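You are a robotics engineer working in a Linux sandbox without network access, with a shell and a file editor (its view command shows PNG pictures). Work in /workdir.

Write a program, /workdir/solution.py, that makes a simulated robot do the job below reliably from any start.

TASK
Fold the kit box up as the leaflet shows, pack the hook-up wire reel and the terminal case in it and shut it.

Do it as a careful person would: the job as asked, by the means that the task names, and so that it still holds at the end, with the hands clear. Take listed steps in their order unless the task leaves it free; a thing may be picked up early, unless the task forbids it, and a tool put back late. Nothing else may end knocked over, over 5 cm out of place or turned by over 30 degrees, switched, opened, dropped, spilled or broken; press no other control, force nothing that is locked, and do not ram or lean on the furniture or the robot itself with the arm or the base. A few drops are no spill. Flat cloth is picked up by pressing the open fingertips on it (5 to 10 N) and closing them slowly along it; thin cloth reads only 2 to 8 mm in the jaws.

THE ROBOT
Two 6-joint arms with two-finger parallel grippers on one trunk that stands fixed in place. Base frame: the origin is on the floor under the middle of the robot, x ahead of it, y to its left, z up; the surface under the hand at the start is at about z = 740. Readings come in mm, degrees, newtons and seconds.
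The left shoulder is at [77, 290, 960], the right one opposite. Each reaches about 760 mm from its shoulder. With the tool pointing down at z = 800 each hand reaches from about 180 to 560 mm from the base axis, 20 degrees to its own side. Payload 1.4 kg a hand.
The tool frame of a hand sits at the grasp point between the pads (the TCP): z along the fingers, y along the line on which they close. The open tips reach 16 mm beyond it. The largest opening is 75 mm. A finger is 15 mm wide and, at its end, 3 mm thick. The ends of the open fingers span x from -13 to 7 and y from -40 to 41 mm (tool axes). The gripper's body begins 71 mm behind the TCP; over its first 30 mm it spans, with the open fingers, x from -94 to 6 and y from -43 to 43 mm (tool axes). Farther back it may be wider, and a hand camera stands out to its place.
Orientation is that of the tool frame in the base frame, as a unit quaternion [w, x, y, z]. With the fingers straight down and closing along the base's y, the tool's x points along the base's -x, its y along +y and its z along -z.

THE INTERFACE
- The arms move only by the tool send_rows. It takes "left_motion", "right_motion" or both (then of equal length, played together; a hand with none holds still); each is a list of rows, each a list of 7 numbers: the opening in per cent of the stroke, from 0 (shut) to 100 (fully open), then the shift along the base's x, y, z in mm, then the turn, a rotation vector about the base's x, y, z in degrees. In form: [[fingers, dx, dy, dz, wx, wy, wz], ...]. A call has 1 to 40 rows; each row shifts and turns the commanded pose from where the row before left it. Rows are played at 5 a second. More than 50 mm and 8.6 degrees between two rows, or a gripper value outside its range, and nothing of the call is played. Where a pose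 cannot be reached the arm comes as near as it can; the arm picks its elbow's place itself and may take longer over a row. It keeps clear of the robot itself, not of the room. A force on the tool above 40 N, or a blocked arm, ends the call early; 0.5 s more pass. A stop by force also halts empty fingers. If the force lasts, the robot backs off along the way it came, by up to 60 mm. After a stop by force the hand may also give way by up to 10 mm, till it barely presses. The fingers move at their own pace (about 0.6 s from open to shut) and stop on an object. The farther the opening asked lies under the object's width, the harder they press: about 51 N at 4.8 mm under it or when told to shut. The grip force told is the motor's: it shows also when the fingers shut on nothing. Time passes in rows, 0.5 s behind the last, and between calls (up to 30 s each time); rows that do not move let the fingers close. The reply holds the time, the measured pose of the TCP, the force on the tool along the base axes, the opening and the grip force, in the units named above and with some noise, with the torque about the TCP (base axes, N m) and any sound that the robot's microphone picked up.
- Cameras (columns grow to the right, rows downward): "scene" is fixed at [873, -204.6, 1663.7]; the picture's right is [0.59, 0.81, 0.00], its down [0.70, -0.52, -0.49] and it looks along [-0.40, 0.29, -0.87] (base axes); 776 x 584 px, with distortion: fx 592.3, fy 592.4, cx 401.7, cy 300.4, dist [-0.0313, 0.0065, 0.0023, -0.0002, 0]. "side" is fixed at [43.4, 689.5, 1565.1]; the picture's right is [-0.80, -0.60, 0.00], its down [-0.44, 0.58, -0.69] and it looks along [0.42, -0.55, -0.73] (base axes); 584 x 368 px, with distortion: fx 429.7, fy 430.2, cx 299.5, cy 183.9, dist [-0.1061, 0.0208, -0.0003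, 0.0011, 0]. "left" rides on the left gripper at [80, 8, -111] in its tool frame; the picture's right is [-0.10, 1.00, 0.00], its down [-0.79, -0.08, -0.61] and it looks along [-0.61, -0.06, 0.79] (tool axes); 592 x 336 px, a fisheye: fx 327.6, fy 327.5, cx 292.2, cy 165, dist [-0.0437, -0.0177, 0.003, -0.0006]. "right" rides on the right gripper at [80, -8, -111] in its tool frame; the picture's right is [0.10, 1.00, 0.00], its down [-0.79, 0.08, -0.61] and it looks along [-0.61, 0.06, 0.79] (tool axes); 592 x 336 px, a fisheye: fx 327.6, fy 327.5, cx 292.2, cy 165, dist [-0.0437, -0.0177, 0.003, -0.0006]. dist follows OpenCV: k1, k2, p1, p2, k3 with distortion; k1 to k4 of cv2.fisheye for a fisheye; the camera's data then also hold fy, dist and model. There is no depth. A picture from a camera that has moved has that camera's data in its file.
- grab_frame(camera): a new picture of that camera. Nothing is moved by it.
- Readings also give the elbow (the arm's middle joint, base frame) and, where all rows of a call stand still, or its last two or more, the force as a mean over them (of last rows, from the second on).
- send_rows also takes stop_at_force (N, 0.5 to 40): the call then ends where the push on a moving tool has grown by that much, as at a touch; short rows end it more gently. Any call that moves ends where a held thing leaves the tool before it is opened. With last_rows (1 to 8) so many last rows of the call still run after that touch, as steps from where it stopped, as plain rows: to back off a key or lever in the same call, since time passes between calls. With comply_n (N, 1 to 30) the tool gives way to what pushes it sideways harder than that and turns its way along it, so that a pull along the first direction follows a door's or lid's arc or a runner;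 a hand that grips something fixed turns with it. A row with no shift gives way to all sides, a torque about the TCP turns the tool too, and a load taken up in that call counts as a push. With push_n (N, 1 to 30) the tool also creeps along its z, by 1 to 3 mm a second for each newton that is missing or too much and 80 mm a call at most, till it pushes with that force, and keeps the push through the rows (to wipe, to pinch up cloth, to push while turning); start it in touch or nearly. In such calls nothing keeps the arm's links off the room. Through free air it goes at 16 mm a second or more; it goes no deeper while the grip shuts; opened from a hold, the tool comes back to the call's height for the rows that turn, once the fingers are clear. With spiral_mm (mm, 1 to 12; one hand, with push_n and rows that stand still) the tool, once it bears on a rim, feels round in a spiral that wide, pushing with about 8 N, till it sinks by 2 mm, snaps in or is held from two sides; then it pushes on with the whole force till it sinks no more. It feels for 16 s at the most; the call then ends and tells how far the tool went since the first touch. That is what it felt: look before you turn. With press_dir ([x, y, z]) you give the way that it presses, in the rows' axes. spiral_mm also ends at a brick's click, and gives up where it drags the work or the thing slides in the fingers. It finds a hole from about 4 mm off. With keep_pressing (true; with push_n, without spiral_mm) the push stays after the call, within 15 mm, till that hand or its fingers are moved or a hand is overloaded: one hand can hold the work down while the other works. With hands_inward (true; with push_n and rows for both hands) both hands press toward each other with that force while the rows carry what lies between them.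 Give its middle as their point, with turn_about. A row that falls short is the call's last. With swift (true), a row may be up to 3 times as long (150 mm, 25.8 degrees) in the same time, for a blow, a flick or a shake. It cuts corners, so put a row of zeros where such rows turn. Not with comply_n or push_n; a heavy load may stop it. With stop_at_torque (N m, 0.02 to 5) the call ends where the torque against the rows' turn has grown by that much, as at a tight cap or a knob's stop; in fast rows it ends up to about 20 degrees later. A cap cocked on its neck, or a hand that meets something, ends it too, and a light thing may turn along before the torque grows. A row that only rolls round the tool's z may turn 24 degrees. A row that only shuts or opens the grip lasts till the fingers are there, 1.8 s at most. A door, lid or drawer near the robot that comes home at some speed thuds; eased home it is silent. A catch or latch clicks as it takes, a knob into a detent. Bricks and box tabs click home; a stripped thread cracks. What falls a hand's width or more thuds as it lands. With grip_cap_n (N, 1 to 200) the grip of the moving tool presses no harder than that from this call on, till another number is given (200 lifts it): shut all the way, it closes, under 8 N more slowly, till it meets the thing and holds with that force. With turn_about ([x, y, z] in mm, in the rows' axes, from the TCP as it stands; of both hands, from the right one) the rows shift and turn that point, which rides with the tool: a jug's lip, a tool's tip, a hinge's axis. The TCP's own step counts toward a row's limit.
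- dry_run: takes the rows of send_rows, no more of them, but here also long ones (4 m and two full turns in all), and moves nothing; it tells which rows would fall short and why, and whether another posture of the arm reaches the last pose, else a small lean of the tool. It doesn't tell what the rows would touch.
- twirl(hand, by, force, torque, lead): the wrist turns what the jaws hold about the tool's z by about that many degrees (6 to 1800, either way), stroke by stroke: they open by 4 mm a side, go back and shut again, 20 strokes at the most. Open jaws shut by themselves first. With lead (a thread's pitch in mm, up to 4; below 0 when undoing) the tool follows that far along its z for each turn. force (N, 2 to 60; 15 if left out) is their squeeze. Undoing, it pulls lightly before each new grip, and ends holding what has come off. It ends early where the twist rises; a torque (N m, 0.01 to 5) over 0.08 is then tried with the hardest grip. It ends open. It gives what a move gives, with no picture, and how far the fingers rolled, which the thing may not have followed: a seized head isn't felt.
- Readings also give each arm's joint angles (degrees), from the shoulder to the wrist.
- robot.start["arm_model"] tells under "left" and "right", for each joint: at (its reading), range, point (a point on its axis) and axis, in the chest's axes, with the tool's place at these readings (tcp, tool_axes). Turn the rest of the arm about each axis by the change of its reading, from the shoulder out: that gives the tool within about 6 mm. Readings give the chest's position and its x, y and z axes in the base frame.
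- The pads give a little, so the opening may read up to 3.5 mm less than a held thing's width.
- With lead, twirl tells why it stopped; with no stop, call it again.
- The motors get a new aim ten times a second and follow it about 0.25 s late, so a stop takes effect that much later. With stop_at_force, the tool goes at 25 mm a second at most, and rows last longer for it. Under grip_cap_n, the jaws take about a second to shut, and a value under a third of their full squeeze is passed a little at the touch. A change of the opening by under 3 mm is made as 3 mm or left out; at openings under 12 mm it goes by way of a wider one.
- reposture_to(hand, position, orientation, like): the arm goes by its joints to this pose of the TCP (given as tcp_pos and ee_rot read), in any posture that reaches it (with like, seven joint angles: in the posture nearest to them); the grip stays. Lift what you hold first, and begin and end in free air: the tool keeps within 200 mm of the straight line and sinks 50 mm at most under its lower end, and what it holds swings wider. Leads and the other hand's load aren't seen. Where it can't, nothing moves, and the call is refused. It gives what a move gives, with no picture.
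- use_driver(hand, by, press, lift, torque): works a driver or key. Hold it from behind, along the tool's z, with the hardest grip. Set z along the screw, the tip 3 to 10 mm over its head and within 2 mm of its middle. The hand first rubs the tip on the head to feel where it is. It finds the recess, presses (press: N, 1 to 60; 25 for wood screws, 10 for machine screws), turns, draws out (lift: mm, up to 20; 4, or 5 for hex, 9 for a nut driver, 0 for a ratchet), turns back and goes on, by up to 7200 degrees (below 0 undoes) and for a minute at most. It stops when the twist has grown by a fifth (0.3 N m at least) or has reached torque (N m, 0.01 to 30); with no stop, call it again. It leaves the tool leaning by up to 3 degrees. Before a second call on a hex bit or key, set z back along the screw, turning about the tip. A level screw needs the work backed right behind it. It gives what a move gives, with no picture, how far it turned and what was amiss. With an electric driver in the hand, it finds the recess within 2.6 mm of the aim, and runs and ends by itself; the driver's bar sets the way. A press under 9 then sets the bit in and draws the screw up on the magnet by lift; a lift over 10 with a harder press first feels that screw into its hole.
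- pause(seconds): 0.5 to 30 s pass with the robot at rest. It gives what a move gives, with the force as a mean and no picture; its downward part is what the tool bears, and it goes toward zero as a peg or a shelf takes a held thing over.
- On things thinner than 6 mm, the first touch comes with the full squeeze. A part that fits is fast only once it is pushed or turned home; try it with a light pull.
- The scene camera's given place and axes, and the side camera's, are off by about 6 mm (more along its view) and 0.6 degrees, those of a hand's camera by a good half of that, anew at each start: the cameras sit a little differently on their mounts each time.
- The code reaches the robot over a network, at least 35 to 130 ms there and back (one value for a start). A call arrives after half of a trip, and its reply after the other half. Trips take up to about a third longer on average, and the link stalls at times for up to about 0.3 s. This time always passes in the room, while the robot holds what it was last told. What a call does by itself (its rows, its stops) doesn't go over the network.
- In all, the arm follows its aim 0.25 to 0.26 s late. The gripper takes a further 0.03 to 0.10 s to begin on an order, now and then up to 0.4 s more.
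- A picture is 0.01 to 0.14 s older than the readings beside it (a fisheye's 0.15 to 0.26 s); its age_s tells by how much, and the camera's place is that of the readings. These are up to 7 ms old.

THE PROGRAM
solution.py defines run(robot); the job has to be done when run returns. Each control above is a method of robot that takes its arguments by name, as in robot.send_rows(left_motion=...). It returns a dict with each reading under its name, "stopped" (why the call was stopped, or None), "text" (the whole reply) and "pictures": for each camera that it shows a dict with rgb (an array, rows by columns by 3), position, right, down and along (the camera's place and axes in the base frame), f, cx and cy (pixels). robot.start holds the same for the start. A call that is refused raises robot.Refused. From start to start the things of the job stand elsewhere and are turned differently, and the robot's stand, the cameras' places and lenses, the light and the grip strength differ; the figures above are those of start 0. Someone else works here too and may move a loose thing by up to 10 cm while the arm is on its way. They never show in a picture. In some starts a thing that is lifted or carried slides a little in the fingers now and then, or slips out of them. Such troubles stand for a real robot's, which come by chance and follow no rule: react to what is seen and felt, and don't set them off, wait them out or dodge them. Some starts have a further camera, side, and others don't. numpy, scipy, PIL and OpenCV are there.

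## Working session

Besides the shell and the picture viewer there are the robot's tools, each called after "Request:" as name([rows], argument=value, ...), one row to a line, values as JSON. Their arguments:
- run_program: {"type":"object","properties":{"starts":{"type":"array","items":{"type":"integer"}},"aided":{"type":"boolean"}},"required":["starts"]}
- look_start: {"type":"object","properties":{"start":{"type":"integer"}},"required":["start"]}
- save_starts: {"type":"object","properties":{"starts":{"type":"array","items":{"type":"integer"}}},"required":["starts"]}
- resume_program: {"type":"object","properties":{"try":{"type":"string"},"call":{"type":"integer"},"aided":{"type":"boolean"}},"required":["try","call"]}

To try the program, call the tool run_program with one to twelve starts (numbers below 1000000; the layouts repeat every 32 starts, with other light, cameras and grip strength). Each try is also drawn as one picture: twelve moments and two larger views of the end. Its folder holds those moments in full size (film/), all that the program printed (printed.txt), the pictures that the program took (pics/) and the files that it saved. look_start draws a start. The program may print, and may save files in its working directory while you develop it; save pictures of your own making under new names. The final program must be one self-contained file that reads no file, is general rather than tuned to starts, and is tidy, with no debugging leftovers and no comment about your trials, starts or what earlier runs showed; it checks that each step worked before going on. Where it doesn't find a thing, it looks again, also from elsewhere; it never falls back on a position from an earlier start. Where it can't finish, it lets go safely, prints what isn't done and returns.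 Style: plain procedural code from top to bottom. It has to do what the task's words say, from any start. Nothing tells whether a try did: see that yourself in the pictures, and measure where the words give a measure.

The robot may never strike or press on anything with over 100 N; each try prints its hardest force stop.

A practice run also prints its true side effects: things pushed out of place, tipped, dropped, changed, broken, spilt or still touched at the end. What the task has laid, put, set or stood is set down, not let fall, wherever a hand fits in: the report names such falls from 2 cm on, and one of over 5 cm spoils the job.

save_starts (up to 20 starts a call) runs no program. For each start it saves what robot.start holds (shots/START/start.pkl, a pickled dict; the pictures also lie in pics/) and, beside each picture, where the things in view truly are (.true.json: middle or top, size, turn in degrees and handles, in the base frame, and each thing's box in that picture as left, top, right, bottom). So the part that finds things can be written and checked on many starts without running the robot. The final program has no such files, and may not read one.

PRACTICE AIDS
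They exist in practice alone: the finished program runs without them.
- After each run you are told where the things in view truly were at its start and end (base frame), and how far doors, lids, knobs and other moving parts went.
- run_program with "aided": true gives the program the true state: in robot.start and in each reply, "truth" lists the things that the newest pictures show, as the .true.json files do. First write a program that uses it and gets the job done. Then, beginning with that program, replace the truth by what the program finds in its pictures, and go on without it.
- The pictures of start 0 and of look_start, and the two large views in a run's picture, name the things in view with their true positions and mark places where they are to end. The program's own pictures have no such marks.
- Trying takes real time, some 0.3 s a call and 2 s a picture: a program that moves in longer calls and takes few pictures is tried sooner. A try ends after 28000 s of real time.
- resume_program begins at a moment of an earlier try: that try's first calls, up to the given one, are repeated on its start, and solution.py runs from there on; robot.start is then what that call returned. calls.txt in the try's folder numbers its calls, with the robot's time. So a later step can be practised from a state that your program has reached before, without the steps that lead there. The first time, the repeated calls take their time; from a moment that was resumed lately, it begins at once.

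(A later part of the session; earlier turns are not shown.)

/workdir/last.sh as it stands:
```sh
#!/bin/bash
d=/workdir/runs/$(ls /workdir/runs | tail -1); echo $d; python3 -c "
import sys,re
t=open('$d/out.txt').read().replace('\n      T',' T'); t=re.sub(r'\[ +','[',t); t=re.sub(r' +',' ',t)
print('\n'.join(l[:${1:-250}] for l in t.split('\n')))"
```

Request:
resume_program(try="051_start0", call=68, aided=true)

```text
start 0: the program ran to its end; ended at 162 s after 48 calls; force stops 0; side effects: none; picture: runs/052_start0/film.png
truly, at the start (base frame, mm): kit box middle [400.0, -46.0, 741.0], turned -103.0 degrees; hook-up wire reel middle [387.0, -248.0, 749.0], turned -128.0 degrees; kit box inside top [401.0, -46.0, 743.0], turned -103.0 degrees; terminal case middle [378.0, 189.0, 749.0], turned -97.0 degrees; kit box right front ear middle [287.0, -129.0, 741.0], turned to -0.0 degrees (shut 90.0, open 0.0); kit box left front ear middle [333.0, 77.0, 741.0], turned to -0.0 degrees (shut 90.0, open 0.0); kit box right side middle [377.0, -149.0, 741.0], turned to -0.0 degrees (shut 90.0, open 0.0); kit box front wall middle [311.0, -26.0, 741.0], turned to -0.0 degrees (shut 90.0, open 0.0); kit box wall top middle [284.0, -20.0, 741.0], turned to -0.0 degrees (shut 90.0, open 0.0); kit box inner wall middle [258.0, -14.0, 741.0], turned to 0.0 degrees (shut 90.0, open 0.0); kit box left side middle [423.0, 57.0, 741.0], turned to -0.0 degrees (shut 90.0, open 0.0); kit box right back ear middle [465.0, -169.0, 741.0], turned to 0.0 degrees (shut 90.0, open 0.0); kit box back wall middle [488.0, -66.0, 741.0], turned to -0.0 degrees (shut 90.0, open 0.0); kit box left back ear middle [511.0, 37.0, 741.0], turned to 0.0 degrees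 (shut 90.0, open 0.0); kit box right lid wing middle [554.0, -178.0, 741.0], turned to 0.0 degrees (shut 90.0, open 0.0); kit box lid middle [572.0, -84.0, 741.0], turned to -0.0 degrees (shut 90.0, open 0.0)
truly, at the end (base frame, mm): kit box middle [340.0, -13.0, 741.0], turned -94.0 degrees; hook-up wire reel middle [292.0, -277.0, 749.0], turned -133.0 degrees; kit box inside top [342.0, -13.0, 743.0], turned -94.0 degrees; terminal case middle [294.0, 230.0, 749.0], turned -68.0 degrees; kit box left side middle [347.0, 92.0, 745.0], turned to 8.5 degrees (shut 90.0, open 0.0); kit box left back ear middle [437.0, 87.0, 745.0], turned to 0.1 degrees (shut 90.0, open 0.0); kit box left front ear middle [254.0, 98.0, 745.0], turned to 0.1 degrees (shut 90.0, open 0.0); kit box right side middle [334.0, -118.0, 747.0], turned to 12.9 degrees (shut 90.0, open 0.0); kit box front wall middle [250.0, -7.0, 742.0], turned to 0.1 degrees (shut 90.0, open 0.0); kit box back wall middle [431.0, -18.0, 742.0], turned to 0.1 degrees (shut 90.0, open 0.0); kit box right front ear middle [241.0, -112.0, 747.0], turned to 0.0 degrees (shut 90.0, open 0.0); kit box wall top middle [222.0, -5.0, 742.0], turned to -0.0 degrees (shut 90.0, open 0.0); kit box right back ear middle [424.0, -123.0, 747.0], turned to 0.3 degrees (shut 90.0, open 0.0); kit box inner wall middle [195.0, -4.0, 742.0], turned to -0.0 degrees (shut 90.0, open 0.0); kit box left lid wing middle [525.0, 71.0, 742.0], turned to 0.0 degrees (shut 90.0, open 0.0); kit box lid middle [516.0, -24.0, 742.0], turned to -0.1 degrees (shut 90.0, open 0.0)
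truly, parts that move: kit box right front ear turns from 90 (shut) to 0 (open) degrees: -0 at the start, -0 to -0 on the way, 0 at the end; kit box left front ear turns from 90 (shut) to 0 (open) degrees: -0 at the start, -0 to 0.1 on the way, 0.1 at the end; kit box right side turns from 90 (shut) to 0 (open) degrees: -0 at the start, -0 to 31.7 on the way, 12.9 at the end; kit box front wall turns from 90 (shut) to 0 (open) degrees: -0 at the start, -0 to 0.1 on the way, 0.1 at the end; kit box wall top turns from 90 (shut) to 0 (open) degrees: -0 at the start, -0 to -0 on the way, -0 at the end; kit box inner wall turns from 90 (shut) to 0 (open) degrees: 0 at the start, 0 to 0 on the way, -0 at the end; kit box left side turns from 90 (shut) to 0 (open) degrees: -0 at the start, -0 to 24.5 on the way, 8.5 at the end; kit box right back ear turns from 90 (shut) to 0 (open) degrees: 0 at the start, 0 to 0.3 on the way, 0.3 at the end
```

```bash
cd /workdir && ./last.sh 170
```

```text
/workdir/runs/052_start0
[71] press l: tip[-0.1 17.6 1. ] lag[-3.1 1.6 -4.3] F[1.3 2.1 21.9] w0.0
[73] look r 222/325 off0.00 box [346.9 -12.1 -3.4] err [6.9 0.9 0.6] 
down0 right outer tip [-1.7 -138.5 -0.2] F [0.9, -1.0, 4.1]
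down2.5 right outer tip [-1.7 -138.8 -0.1] F [0.4, -0.3, 6.8]
down5 right outer tip [-1.7 -139.1 0.1] F [1.2, -0.6, 9.2]
down8 right outer tip [-1.8 -139.3 0.4] F [-0.2, -0.4, 12.7]
(0, 1, -2.5) right outer tip [-3.7 -131.5 0.3] F [-1.2, -1.6, 4.6] T box=(340.0, -13.0, 741.0, -4.0, 0)
(0, 11.5, -2) right outer tip [-6.3 -129.6 1. ] F [-2.0, -12.0, 2.7] T 
(7, 11.5, 2) right outer tip [-6.2 -129. 5.6] F [-0.4, -11.4, -2.2] T rs=5.8
(14, 11.5, 4) right outer tip [-6.3 -128.1 12.2] F [-1.5, -12.3, -2.2] T rs=13.7
(21, 11.5, 6) right outer tip [-6.1 -125.3 20.7] F [-1.0, -11.9, -0.5] T rs=24.6 box=(340.0, -13.0, 741.0, -3.0, 0)
(27, 11.5, 6) right outer tip [-6.4 -122.7 26.3] F [-2.4, -12.4, 2.3] T rs=31.7
[95] press r: tip[1.4 -20.8 3.6] lag[-1.6 -4.8 -1.6] F[1.4 -3.5 25.3] w0.0
[97] look l 200/317 off0.00 box [345.7 -11.4 -3.3] err [5.7 1.6 -0.3] rs=-0~0/12.9
down0 left outer tip [-1.3 137.3 -1.1] F [-0.1, -0.2, 4.4]
down2.5 left outer tip [-1.4 137.5 -1.2] F [0.5, 0.5, 7.6]
down5 left outer tip [-1.7 137.6 -1.1] F [0.4, 0.3, 10.1]
down8 left outer tip [-1.8 138.1 -1.2] F [1.2, 0.2, 12.7]
(0, 1, -2.5) left outer tip [-3. 132. -0.6] F [-1.4, 2.3, 2.0] T rs=12.9
(0, 11.5, -2) left outer tip [-4.1 130. 0.2] F [-0.6, 11.3, 4.3] T 
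(7, 11.5, 2) left outer tip [-3.7 129.7 4.1] F [2.1, 11.2, -2.0] T ls=3.6 box=(340.0, -13.0, 741.0, -4.0, 0)
(14, 11.5, 4) left outer tip [-3.7 129.3 9.6] F [0.7, 11.7, -1.1] T ls=10.2
(21, 11.5, 6) left outer tip [-3.8 127.3 17.3] F [0.5, 13.1, -1.3] T ls=19.6
(27, 11.5, 6) left outer tip [-3.7 125.7 21. ] F [0.4, 13.1, 0.0] T ls=24.5
== checkpoint touches call 116 t=161.8 cpu=2
```

```bash
cd /workdir && cat core.py
```

```text
import re
from types import SimpleNamespace

import cv2
import numpy as np
from scipy.spatial.transform import Rotation

S = SimpleNamespace()
LEFT, RIGHT = 1, -1
NAME = {LEFT: "left", RIGHT: "right"}
TABLE = 740.0
RAD = np.pi / 180


class Setback(Exception):
    """A step has gone wrong; it may be tried again."""


class GiveUp(Exception):
    """The job can't be finished."""


# ---------------------------------------------------------------- geometry

def vec(*a):
    return np.array(a, float)


def unit(a):
    return np.asarray(a, float) / np.linalg.norm(a)


def turn(degrees):
    return Rotation.from_rotvec(np.asarray(degrees, float) * RAD).as_matrix()


def turn_of(R):
    return Rotation.from_matrix(R).as_rotvec() / RAD


def rx(a):
    return turn([a, 0, 0])


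def ry(a):
    return turn([0, a, 0])


def rz(a):
    return turn([0, 0, a])


def cos(a):
    return np.cos(a * RAD)


def sin(a):
    return np.sin(a * RAD)


DOWN = np.diag([-1.0, 1.0, -1.0])
TIP = vec(0, 0, 16)
APEX = vec(5.3, 39.4, 16)

# ---------------------------------------------------------------- the blank


def mirrored(outline):
    return [(u, -v) for u, v in outline[::-1]]


def whole(half):
    return half + mirrored(half)


SIDE = [(63.3, 81.5), (63.3, 129.4), (-63.3, 129.4), (-63.3, 81.5)]
FRONT_EAR = [(-63.3, 127.4), (-103, 127.4), (-122.3, 117.4), (-122.3, 84.2), (-63.3, 84.2)]
BACK_EAR = [(63.3, 84.2), (118.8, 84.2), (118.8, 117), (99, 127.4), (63.3, 127.4)]
WING = [(231, 77), (216.3, 116.9), (166, 116.9), (143, 105.2), (127.6, 92.7), (120.2, 77)]
INNER = [(-121.5, 78), (-166, 75.4), (-166, 62), (-169, 61), (-169, 29), (-166, 28)]
SLOT = [(-62.2, 26.2), (-62.2, 62.8), (-57.6, 62.8), (-57.6, 26.2)]
# panel: parent, point on the crease, axis of the crease, outline, numbers of its cut edges
PANELS = {
    "base": (None, (0, 0), (1, 0), whole([(66.6, 81.5), (-66.6, 81.5)]), []),
    "left side": ("base", (0, 81.5), (1, 0), SIDE, [1]),
    "right side": ("base", (0, -81.5), (-1, 0), mirrored(SIDE), [1]),
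    "left front ear": ("left side", (-63.3, 0), (0, 1), FRONT_EAR, [0, 1, 2, 3]),
    "right front ear": ("right side", (-63.3, 0), (0, 1), mirrored(FRONT_EAR), [0, 1, 2, 3]),
    "left back ear": ("left side", (63.3, 0), (0, -1), BACK_EAR, [0, 1, 2, 3]),
    "right back ear": ("right side", (63.3, 0), (0, -1), mirrored(BACK_EAR), [0, 1, 2, 3]),
    "front wall": ("base", (-66.6, 0), (0, 1), whole([(-66.6, 82), (-114.6, 82)]), [0, 2]),
    "wall top": ("front wall", (-114.6, 0), (0, 1), whole([(-114.6, 78), (-121.5, 78)]), [0, 2]),
    "inner wall": ("wall top", (-121.5, 0), (0, 1), whole(INNER), [0, 1, 3, 5, 7, 9, 10]),
    "back wall": ("base", (66.6, 0), (0, -1), whole([(114.5, 81), (66.6, 81)]), [0, 2]),
    "lid": ("back wall", (114.5, 0), (0, -1), whole([(237.6, 77), (114.5, 77)]), []),
    "left lid wing": ("lid", (0, 77), (1, 0), WING, [0, 1, 2, 3, 4]),
    "right lid wing": ("lid", (0, -77), (-1, 0), mirrored(WING), [0, 1, 2, 3, 4]),
    "lid flap": ("lid", (237.6, 0), (0, -1), whole([(277.5, 61), (237.6, 72)]), [0, 2, 3]),
}
PARTS = list(PANELS)


def edge_samples():
    """Points along the cut edges: panel, u, v and the edge's direction."""
    rows = []
    for k, (_, _, _, outline, cut) in enumerate(PANELS.values()):
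        edges = [(outline[i], outline[(i + 1) % len(outline)]) for i in cut]
        if k == 0:
            edges = [(s[i], s[(i + 1) % 4]) for s in (SLOT, mirrored(SLOT)) for i in range(4)]
        for a, b in edges:
            a, d = vec(*a), vec(*b) - a
            length = np.linalg.norm(d)
            n = max(1, int((length - 2) / 4))
            rows += [[k, *(a + unit(d) * (1 + (length - 2) * (i + 0.5) / n)), *unit(d)] for i in range(n)]
    return np.array(rows)


def half_planes(outline):
    p = cv2.convexHull(np.float32(outline))[:, 0]
    d = np.roll(p, -1, 0) - p
    n = np.c_[d[:, 1], -d[:, 0]] / np.linalg.norm(d, axis=1)[:, None]
    return np.c_[n, (n * p).sum(1)]


def creases_above(part):
    return [] if part == "base" else [part] + creases_above(PANELS[part][0])


SAMPLES = edge_samples()
OWNER = SAMPLES[:, 0].astype(int)
HULLS = [half_planes(p[3]) for p in PANELS.values()]
CARRIES = np.array([[a in creases_above(b) for a in PARTS] for b in PARTS])
CREASE_AT = np.array([[*p[1], 0.0] for p in PANELS.values()])
CREASE_AXIS = np.array([[*p[2], 0.0] for p in PANELS.values()])


def panel_frames(angles):
    """Rotation and origin of every panel in the box's frame."""
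    folds = turn(CREASE_AXIS * angles[:, None])
    Rs, ts = [np.eye(3)], [vec(0, 0, 1.5)]
    for k in range(1, len(PARTS)):
        up = PARTS.index(PANELS[PARTS[k]][0])
        ts.append(ts[up] + Rs[up] @ (CREASE_AT[k] - folds[k] @ CREASE_AT[k]))
        Rs.append(Rs[up] @ folds[k])
    return np.array(Rs), np.array(ts)


# ---------------------------------------------------------------- what is believed
# One Kalman state: for each arm its joint offsets, its stand's shift and its camera's
# mount; then the box's place and turn; then the angle of every crease.

ARM = {LEFT: 0, RIGHT: 15}
BOX = slice(30, 33)
FOLD = slice(33, 33 + len(PARTS))
ARM_SPREAD = [0.7, 0.7, 0.7, 3, 3, 3, 8, 8, 8, 2.5, 2.5, 2.5, 0.35, 0.35, 0.35]


def fold(part):
    return S.x[FOLD][PARTS.index(part)]


def believe(index, value, spread):
    S.x[index] = value
    S.P[index, :] = S.P[:, index] = 0
    S.P[index, index] = spread ** 2


def expect(part, angle, spread):
    believe(FOLD.start + PARTS.index(part), angle, spread)


def doubt_box(mm, degrees):
    S.P[BOX, BOX] += np.diag([mm, mm, degrees]) ** 2


def box_frame(x=None):
    cx, cy, yaw = (S.x if x is None else x)[BOX]
    return vec(cx, cy, TABLE), rz(yaw)


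# ---------------------------------------------------------------- the arms

JOINTS = [0, 1, 3, 4, 5, 6]
STIFFNESS = vec(70, 70, 70, 10, 11, 10) * RAD
FLEX = vec(0.15, 0.05, 0.02, 0.75, 0, 0)
FRICTION = vec(0.25, 0.85, 0.5, 0.42, 0.41, 0.45)
BACKLASH = vec(0.17, 0, 0, 0, 0, 0)


def joint_frames(h, q):
    """TCP, tool axes, and each joint's point and axis, for joint angles in degrees."""
    arm = S.arm[h]
    R, t, points, axes = np.eye(3), np.zeros(3), [], []
    for point, axis, Q in zip(arm.points, arm.axes, turn(arm.axes * (q - arm.at)[:, None])):
        points.append(R @ point + t)
        axes.append(R @ axis)
        t, R = t + R @ (point - Q @ point), R @ Q
    return R @ arm.tcp + t, R @ arm.tool, np.array(points), np.array(axes)


def forward(h, q):
    """Pose of the point between the fingertips, and its Jacobian (mm and degrees by degrees)."""
    p, R, points, axes = joint_frames(h, q)
    p = p + R @ TIP
    return p, R, np.vstack([np.cross(axes, p - points).T * RAD, axes.T])


def inverse(h, p, R, q):
    """Joint angles near q for a pose of the fingertips, and how far they miss it."""
    scale = vec(1, 1, 1, 5, 5, 5)
    for _ in range(30):
        p0, R0, J = forward(h, q)
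        miss = np.r_[p - p0, turn_of(R @ R0.T)] * scale
        if np.abs(miss).max() < 0.005:
            break
        J = J * scale[:, None]
        step = np.linalg.solve(J.T @ J + 0.002 * np.eye(6), J.T @ miss)
        q = q + step * min(1, 20 / np.abs(step).max())
    return q, np.linalg.norm(miss)


def read_pose(h):
    w, x, y, z = S.reply[NAME[h] + "_ee_rot"]
    R = Rotation.from_quat([x, y, z, w]).as_matrix()
    return vec(*S.reply[NAME[h] + "_tcp_pos"]) + R @ TIP, R


def read_joints(h):
    return inverse(h, *read_pose(h), vec(*S.reply[NAME[h] + "_joint angles"])[JOINTS])[0]


def true_pose(h, q, x=None):
    """Where the fingertips really are when the motors read q."""
    x = (S.x if x is None else x)[ARM[h]:]
    p, R, _ = forward(h, q + x[:6] - S.arm[h].slack)
    return p + x[6:9], R


def width_of(h):
    return S.reply[NAME[h] + "_gripper_width"]


def take_readings(h):
    """Makes the measured pose the wanted one, as the robot does after a stop."""
    arm = S.arm[h]
    arm.q, arm.sent = read_joints(h), read_pose(h)
    arm.wrench, arm.slack = np.zeros(6), np.zeros(6)


def set_up(robot):
    S.robot, S.reply, S.arm, S.tint = robot, robot.start, {}, {}
    S.x = np.zeros(FOLD.stop)
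    S.P = np.diag(np.r_[ARM_SPREAD, ARM_SPREAD, 10, 10, 3, np.full(len(PARTS), 0.01)] ** 2)
    chest = vec(*robot.start["chest position"])
    for h, name in NAME.items():
        model = robot.start["arm_model"][name]
        axes = np.array(model["axis"])[JOINTS]
        S.arm[h] = SimpleNamespace(
            at=vec(*model["at"])[JOINTS], range=np.array(model["range"])[JOINTS],
            points=np.array(model["point"])[JOINTS] + chest, axes=axes / np.linalg.norm(axes, axis=1)[:, None],
            tcp=vec(*model["tcp"]) + chest, tool=Rotation.from_matrix(np.array(model["tool_axes"]).T).as_matrix(),
            width=min(75.0, width_of(h)), heading=np.zeros(6), looked_from=np.zeros(6), adrift=False)
        take_readings(h)


def way(point, R, width, force=(0, 0, 0), finger=0, torque=(0, 0, 0), side=LEFT, frame=None):
    """A waypoint, given in the box's frame and mirrored for side=RIGHT.

    point is the middle between the fingertips, or the tip of finger +1 or -1; force acts there."""
    origin, B = frame or box_frame()
    M = np.diag([1.0, side, 1.0])
    lever = R @ vec(0, finger * width / 2, 0)
    torque = np.cross(lever / 1000, force) + torque
    return (origin + B @ M @ (point - lever), B @ M @ R @ M, width,
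            np.r_[B @ M @ force, side * B @ M @ torque])


ROOM = (np.zeros(3), np.eye(3))


def here(h):
    arm = S.arm[h]
    return (*true_pose(h, arm.q), arm.width, arm.wrench)


def rows_to(h, p, R, width, wrench):
    """Rows that aim the soft joints past a pose by their friction and by the load they are to bear."""
    arm, x = S.arm[h], S.x[ARM[h]:]
    before = arm.q + x[:6] - arm.slack
    q, miss = inverse(h, p - x[6:9], R, before)
    if miss > 2 or np.any(q - x[:6] < arm.range[:, 0] - 3) or np.any(q - x[:6] > arm.range[:, 1] + 3):
        raise Setback(f"the {NAME[h]} hand can't reach {p.round()}")
    J = forward(h, q)[2]
    torque = J[:3].T @ wrench[:3] / RAD / 1000 + J[3:].T @ wrench[3:]
    arm.heading = np.clip(arm.heading + (q - before) / 0.1, -1, 1)
    arm.slack = FLEX * torque + BACKLASH * np.tanh((torque + 0.3 * arm.heading) / 0.1)
    arm.q, arm.width, arm.wrench = q - x[:6] + arm.slack, width, wrench
    p, R, _ = forward(h, arm.q + FRICTION * arm.heading + torque / STIFFNESS)
    shift = p - R @ TIP - (arm.sent[0] - arm.sent[1] @ TIP)
    row = np.r_[width / 0.75, shift, turn_of(R @ arm.sent[1].T)]
    arm.sent = p, R
    return row


def plan_rows(paths, speed, spin, ramp):
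    """The rows of each hand, and for each row the number of the waypoint it heads for."""
    rows, legs_of = {h: [] for h in paths}, []
    for leg, goals in enumerate(zip(*paths.values())):
        legs = {h: (here(h), goal) for h, goal in zip(paths, goals)}
        n = max(int(np.ceil(max(np.linalg.norm(b[0] - a[0]) / speed, np.linalg.norm(turn_of(b[1] @ a[1].T)) / spin,
                                np.linalg.norm(b[3][:3] - a[3][:3]) / ramp, 1e-3))) for a, b in legs.values())
        for t in np.arange(1, n + 1) / n:
            step = {h: rows_to(h, a[0] + (b[0] - a[0]) * t, turn(turn_of(b[1] @ a[1].T) * t) @ a[1],
                               a[2] + (b[2] - a[2]) * t, a[3] + (b[3] - a[3]) * t) for h, (a, b) in legs.items()}
            parts = 1 + int(max(max(np.linalg.norm(r[1:4]) / 48, np.linalg.norm(r[4:]) / 8.3) for r in step.values()))
            legs_of += [leg] * parts
            for h, r in step.items():
                rows[h] += [[float(np.clip(r[0], 0, 100)), *(r[1:] / parts).tolist()]] * parts
    return rows, legs_of


def move(paths, speed=25, spin=6, ramp=4, rest=0, carrying=False, **options):
    """Moves one hand or both along waypoints; speed, spin and ramp are mm, degrees and N a row."""
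    before = {h: dict(vars(S.arm[h])) for h in paths}
    try:
        rows, legs_of = plan_rows(paths, speed, spin, ramp)
    except Setback:
        for h in paths:
            vars(S.arm[h]).update(before[h])
        raise
    for h in paths:
        rows[h] += [rows[h][-1][:1] + [0.0] * 6] * rest
    for first in range(0, len(legs_of) + rest, 40):
        S.reply = S.robot.send_rows(**{NAME[h] + "_motion": r[first:first + 40] for h, r in rows.items()}, **options)
        trouble = S.reply["stopped"] or ("a pose is out of reach" if "out of reach" in S.reply["text"] else None)
        if trouble:
            for h in paths:
                take_readings(h)
                S.arm[h].adrift, S.arm[h].width = True, rows[h][first][0] * 0.75
            row = re.search(r"stopped in row (\d+)", S.reply["text"])
            if carrying or "left the tool" not in trouble or not row:
                raise Setback(trouble)
            leg = legs_of[min(first + int(row[1]), len(legs_of)) - 1]
            return move({h: path[leg:] for h, path in paths.items()}, speed, spin, ramp, rest, **options)


def resync(h):
    """After a stop, in free air, makes the robot's commanded pose agree with ours again."""
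    if S.arm[h].adrift:
        p, R = S.arm[h].sent
        S.reply = S.robot.reposture_to(hand=NAME[h], position=(p - R @ TIP).tolist(), like=S.reply[NAME[h] + "_joint angles"],
                                       orientation=np.roll(Rotation.from_matrix(R).as_quat(), 1).tolist())
        S.arm[h].adrift = False


def lag(h):
    """How far the fingertips are from where they are wanted, in the box's frame."""
    return box_frame()[1].T @ (true_pose(h, read_joints(h))[0] - here(h)[0])


# ---------------------------------------------------------------- seeing

def lens(cam, X):
    x, y, z = X[..., 0], X[..., 1], X[..., 2]
    k = cam["dist"]
    if cam["model"] == "fisheye":
        r = np.hypot(x, y) + 1e-9
        th = np.minimum(np.arctan2(r, z), 1.4)
        d = th * np.polyval([k[3], k[2], k[1], k[0], 1], th * th) / r
        a, b = x * d, y * d
    else:
        x, y = x / z, y / z
        r2 = x * x + y * y
        s = np.polyval([k[4], k[1], k[0], 1], r2)
        a = x * s + 2 * k[2] * x * y + k[3] * (r2 + 2 * x * x)
        b = y * s + k[2] * (r2 + 2 * y * y) + 2 * k[3] * x * y
    return np.stack([cam["f"] * a + cam["cx"], cam["fy"] * b + cam["cy"]], -1)


def picture(source):
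    """A new picture of a hand's camera or of a fixed one, white-balanced on the blue table."""
    name = NAME.get(source, source)
    cam = dict(S.robot.grab_frame(camera=name)["pictures"][name], hand=source if source in NAME else None)
    cam["eye"] = vec(*cam["position"])
    cam["axes"] = Rotation.from_matrix(np.array([cam["right"], cam["down"], cam["along"]]).T).as_matrix()
    cam["soft"] = cv2.GaussianBlur(cam["rgb"].astype(np.float32), (0, 0), 0.7)
    if cam["hand"]:
        p, R = read_pose(source)
        cam.update(q=read_joints(source), mount=(R.T @ (cam["eye"] - p), R.T @ cam["axes"]), width=width_of(source))
    if name not in S.tint:
        colours = seen_at(cam, cam["soft"], grid((260, 700, 10), (-400, 400, 10), (TABLE, TABLE, 1))[None])[0]
        colours = colours[(colours.max(1) > 70) & (colours.max(1) < 250)]
        warm = colours[:, 0] / colours[:, 2]
        table = np.median(colours[warm <= np.percentile(warm, 35)], 0)
        S.tint[name] = np.float32(vec(0.8, 1, 1.11) * table[1] / table)
    cam["soft"] *= S.tint[name]
    cam.update(colour_maps(cam["soft"]))
    return cam


def colour_maps(rgb):
    """Where a picture shows the table, the card, something white and something red."""
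    red, green, blue = np.moveaxis(rgb, -1, 0)
    warm = (red - blue) / (red + blue + 10)
    table = (warm < -0.08) & (green > 1.12 * red) & (green > 40)
    level = np.median(green[table]) if table.any() else 130
    maps = dict(table=table, card=(warm > 0.13) & (warm < 0.5) & (green > blue) & (green > 0.66 * red) & (red > 45),
                white=(warm > -0.08) & (warm < 0.13) & (green > 0.75 * level), red=(red > 1.55 * green) & (red > 60))
    return {name: cv2.GaussianBlur(np.float32(m), (0, 0), 1) for name, m in maps.items()}


def grid(*ranges):
    return np.stack(np.meshgrid(*[np.arange(a, b + step / 2, step) for a, b, step in ranges]), -1).reshape(-1, len(ranges))


def seen_at(cam, image, points):
    """What an image holds at rows of points in the room; zero out of view."""
    eye, axes = camera_in_room(cam, S.x)
    rays = (points - eye) @ axes
    px = np.float32(lens(cam, rays))
    px[rays[..., 2] < 0.45 * np.linalg.norm(rays, axis=-1)] = -9
    return cv2.remap(image, px, None, cv2.INTER_LINEAR)


def placed(points, poses):
    """Points of a thing on the table, for each of its poses (x, y, turn)."""
    c, s, (u, v, z) = cos(poses[:, 2:]), sin(poses[:, 2:]), points.T
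    return np.dstack([poses[:, :1] + c * u - s * v, poses[:, 1:2] + s * u + c * v, TABLE + z + 0 * c])


def search(cam, marks, middle, span, step):
    """The pose in which a thing's marks (points, colour, weight) best suit a picture, and its score."""
    span, step = vec(*span), vec(*step)
    for _ in range(3):
        poses = middle + grid(*zip(-span, span, step))
        score = np.concatenate([sum(weight * seen_at(cam, cam[colour], placed(points, some)).mean(1) for points, colour, weight in marks)
                                for some in np.array_split(poses, len(poses) // 5000 + 1)])
        middle, span, step = poses[score.argmax()], step * (span > 0), step / 3
    return middle, score.max()


def mount_of(cam, x):
    x = x[ARM[cam["hand"]]:]
    return cam["mount"][0] + x[9:12], turn(x[12:15]) @ cam["mount"][1]


def camera_in_room(cam, x):
    if not cam["hand"]:
        return cam["eye"], cam["axes"]
    p, R = true_pose(cam["hand"], cam["q"], x)
    eye, axes = mount_of(cam, x)
    return p + R @ eye, R @ axes


def camera_in_box(cam, x):
    (origin, B), (eye, axes) = box_frame(x), camera_in_room(cam, x)
    return B.T @ (eye - origin), B.T @ axes


def find_fingertips(cam):
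    """Fixes a hand camera's mount by the two open fingertips, seen against the card."""
    def predict(x):
        eye, axes = mount_of(cam, x)
        return lens(cam, (np.array([APEX * [1, -1, 1], APEX]) - TIP - eye) @ axes).ravel()

    seen = []
    for px in predict(S.x).reshape(2, 2):
        x0, y0 = np.int32(px) - [35, 28]
        light = cv2.resize(cam["soft"][y0:y0 + 70, x0:x0 + 70].max(2), None, fx=4, fy=4)
        dark, bright = np.percentile(light[180:], 8), np.median(light[:100])
        _, labels, stats, _ = cv2.connectedComponentsWithStats(np.uint8(light < (dark + bright) / 2))
        if bright < 1.7 * dark or len(stats) < 2:
            return False
        ys, xs = np.nonzero(labels == 1 + np.argmax(stats[1:, 4]))
        top = ys < ys.min() + 12
        seen += [x0 + xs[top].mean() / 4 - 0.375, y0 + ys[top].mean() / 4 - 0.375]
    miss = seen - predict(S.x)
    H = np.array([predict(S.x + 0.1 * e) - predict(S.x) for e in np.eye(len(S.x))]).T / 0.1
    spread = H @ S.P @ H.T + 0.8 ** 2 * np.eye(4)
    if miss @ np.linalg.solve(spread, miss) > 25:
        return False
    gain = S.P @ H.T @ np.linalg.inv(spread)
    S.x, S.P = S.x + gain @ miss, S.P - gain @ H @ S.P
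    return True


def covered(Rs, ts, eye, P, own):
    """Which points have another panel in front of them, and which have one behind them."""
    front, behind = np.zeros(len(P), bool), np.zeros(len(P), bool)
    for k, hull in enumerate(HULLS):
        e = Rs[k].T @ (eye - ts[k])
        D = (P - ts[k]) @ Rs[k] - e
        t = (np.sign(e[2]) * 1.5 - e[2]) / np.where(abs(D[:, 2]) < 1e-6, 1e-6, D[:, 2])
        hit = (((e[:2] + D[:, :2] * t[:, None]) @ hull[:, :2].T - hull[:, 2]).max(1) < 0.5) & (own != k) & (t > 0)
        front |= hit & (t < 0.99)
        behind |= hit & (t > 1.01)
    return front, behind


def edges_in_view(cam, eye, axes, angles):
    """The edge samples that a camera should show, with their pixels and outward normals."""
    Rs, ts = panel_frames(angles)
    R = Rs[OWNER]
    face = np.sign(((eye - ts[OWNER]) * R[:, :, 2]).sum(1))
    local = np.c_[SAMPLES[:, 1:3], 1.5 * face]
    P = np.einsum("nij,nj->ni", R, local) + ts[OWNER]
    along = np.einsum("nij,nj->ni", R[:, :, :2], SAMPLES[:, 3:5])
    px = lens(cam, (P - eye) @ axes)
    d = lens(cam, (P + along - eye) @ axes) - px
    out = lens(cam, (P + np.cross(along, R[:, :, 2]) - eye) @ axes) - px
    normal = np.c_[d[:, 1], -d[:, 0]] / (np.linalg.norm(d, axis=1)[:, None] + 1e-9)
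    normal *= np.sign((normal * out).sum(1))[:, None]
    sight = (eye - P) / np.linalg.norm(eye - P, axis=1)[:, None]
    front, behind = covered(Rs, ts, eye, P, OWNER)
    ok = ~front & np.all((px > 3) & (px < vec(*cam["rgb"].shape[1::-1]) - 4), axis=1)
    ok &= (abs((sight * R[:, :, 2]).sum(1)) > 0.15) & (((P - eye) @ axes)[:, 2] > 20)
    return SimpleNamespace(owner=OWNER[ok], local=local[ok], px=px[ok], normal=normal[ok], on_card=behind[ok])


def seek_edges(cam, view, reach):
    """Searches along each normal for the card's edge; gives where it is and whether it was found."""
    steps = np.arange(-reach - 5, reach + 6)
    X = np.float32(view.px[:, None] + view.normal[:, None] * steps[None, :, None])
    across = np.float32(view.normal[:, ::-1] * [1, -1])[:, None]
    red, green, blue = np.moveaxis(sum(
        cv2.remap(cam["soft"], X + across * j, None, cv2.INTER_LINEAR, borderMode=cv2.BORDER_REPLICATE)
        for j in (-1, 0, 1)) / 3, 2, 0)
    warm = (red - blue) / (red + blue + 10)
    card = (warm > 0.11) & (warm < 0.5) & (green > blue) & (green > 0.66 * red) & (red > 45)
    finger = (warm < 0.11) & (warm > -0.07) & (red + green + blue < 200)
    tone = red - 0.4 * blue

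    def at(A, j):
        return A[:, 5 + j:len(steps) - 5 + j]

    drop = (at(tone, -1) - at(tone, 1)) / (at(tone, -3) + 15)
    drop = np.where(view.on_card[:, None], np.maximum(drop, -0.7 * drop), drop)
    drop = drop * (at(card, -3) & ~(at(finger, 3) & at(finger, 5)))
    best = np.argmax(drop * np.exp(-0.5 * (steps[5:-5] / (0.9 * reach)) ** 2), 1)
    i, j = np.arange(len(best)), np.clip(best, 1, 2 * reach - 1)
    a, b, c = drop[i, j - 1], drop[i, j], drop[i, j + 1]
    offset = j - reach + np.clip(0.5 * (a - c) / np.minimum(a - 2 * b + c, -1e-6), -1, 1)
    return view.px + view.normal * offset[:, None], (b > 0.12) & (best == j)


def fit_box(cam, reaches, wobble, pose):
    """Fits the box's edges in a picture, starting from a pose. Gives the new state, its covariance and the edges that match."""
    n = len(S.x)
    prior = np.zeros((n + 6, n + 6))
    prior[:n, :n] = S.P
    prior[n:, n:] = np.diag(np.repeat([0.4, 0.08] if cam["hand"] else [6, 0.6], 3) * wobble) ** 2
    weight0, x0 = np.linalg.inv(prior), np.r_[S.x, np.zeros(6)]

    def camera(x):
        eye, axes = camera_in_box(cam, x)
        return eye + x[n:n + 3], turn(x[n + 3:]) @ axes

    x, moves = x0.copy(), np.zeros((6, n + 6))
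    x[BOX] = pose
    eye, axes = camera(x)
    for i in [*range(FOLD.start), *range(n, n + 6)]:
        e, a = camera(x + 0.01 * np.eye(n + 6)[i])
        moves[:, i] = np.r_[e - eye, turn_of(a @ axes.T)] / 0.01
    for reach in reaches:
        view = edges_in_view(cam, *camera(x), x[FOLD])
        if len(view.px) < 10:
            return S.x, S.P, view.owner[:0], view.owner
        seen, found = seek_edges(cam, view, reach)
        for _ in range(4):
            (eye, axes), (Rs, ts) = camera(x), panel_frames(x[FOLD])
            P = np.einsum("nij,nj->ni", Rs[view.owner], view.local) + ts[view.owner]
            px = lens(cam, (P - eye) @ axes)
            miss = ((seen - px) * view.normal).sum(1)
            G = np.stack([((lens(cam, (P + 0.1 * e - eye) @ axes) - px) * view.normal).sum(1) for e in np.eye(3)], 1) / 0.1
            H = -np.c_[G, np.cross(P - eye, G) * RAD] @ moves
            pivots, hinges = np.einsum("kij,kj->ki", Rs, CREASE_AT) + ts, np.einsum("kij,kj->ki", Rs, CREASE_AXIS)
            H[:, FOLD] = (np.cross(P[:, None] - pivots, G[:, None]) * hinges).sum(2) * CARRIES[view.owner] * RAD
            w = found / (1 + (miss / (reach / 4)) ** 2) / (0.4 * reach) ** 2
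            weight = weight0 + H.T @ (H * w[:, None])
            x = x + np.linalg.solve(weight, H.T @ (w * miss) + weight0 @ (x0 - x))
    cam["fitted"] = camera(x)
    return x[:n], np.linalg.inv(weight)[:n, :n], view.owner[found & (abs(miss) < 1.5)], view.owner


NEAR, WIDE = (12, 8, 5, 3, 3), (30, 20, 12, 8, 5, 3, 3)
FACES = np.array([[k, *p, 0] for k, hull in enumerate(HULLS) for p in grid((-160, 272, 18), (-117, 117, 18))
                  if (hull[:, :2] @ p - hull[:, 2]).max() < -2])


def box_marks():
    (Rs, ts), owner = panel_frames(S.x[FOLD]), FACES[:, 0].astype(int)
    points = np.einsum("nij,nj->ni", Rs[owner], FACES[:, 1:]) + ts[owner]
    return [(points, "card", 1), (points, "table", -1)]


def share_off_box(cam):
    """How much of the believed box lies over bare table in a picture."""
    points = placed(box_marks()[0][0], S.x[None, BOX])
    card, table = (seen_at(cam, cam[colour], points).sum() for colour in ("card", "table"))
    return table / (card + table + 1)


def look(h, reaches=NEAR, span=(110, 110, 30)):
    """Takes a picture with a hand's camera and corrects the state by it; seeks the box if it isn't where believed."""
    cam, arm, first = picture(h), S.arm[h], ARM[h]
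    drift = np.minimum(abs(cam["q"] - arm.looked_from), 40) * vec(0.001, 0.001, 0.001, 0.004, 0.004, 0.004)
    S.P[first:first + 6, first:first + 6] += np.diag(drift ** 2)
    arm.looked_from, pose = cam["q"], S.x[BOX]
    if share_off_box(cam) > 0.08:
        pose, score = search(cam, box_marks(), pose, span, (14, 14, 6))
        if score < 0.3:
            raise Setback("the box isn't to be seen")
        doubt_box(np.linalg.norm((pose - S.x[BOX])[:2]), abs(pose[2] - S.x[BOX][2]))
        reaches = WIDE
    S.x, S.P, cam["matched"], cam["expected"] = fit_box(cam, reaches, 1 + np.linalg.norm(arm.wrench[:3]) / 4, pose)
    return cam
```

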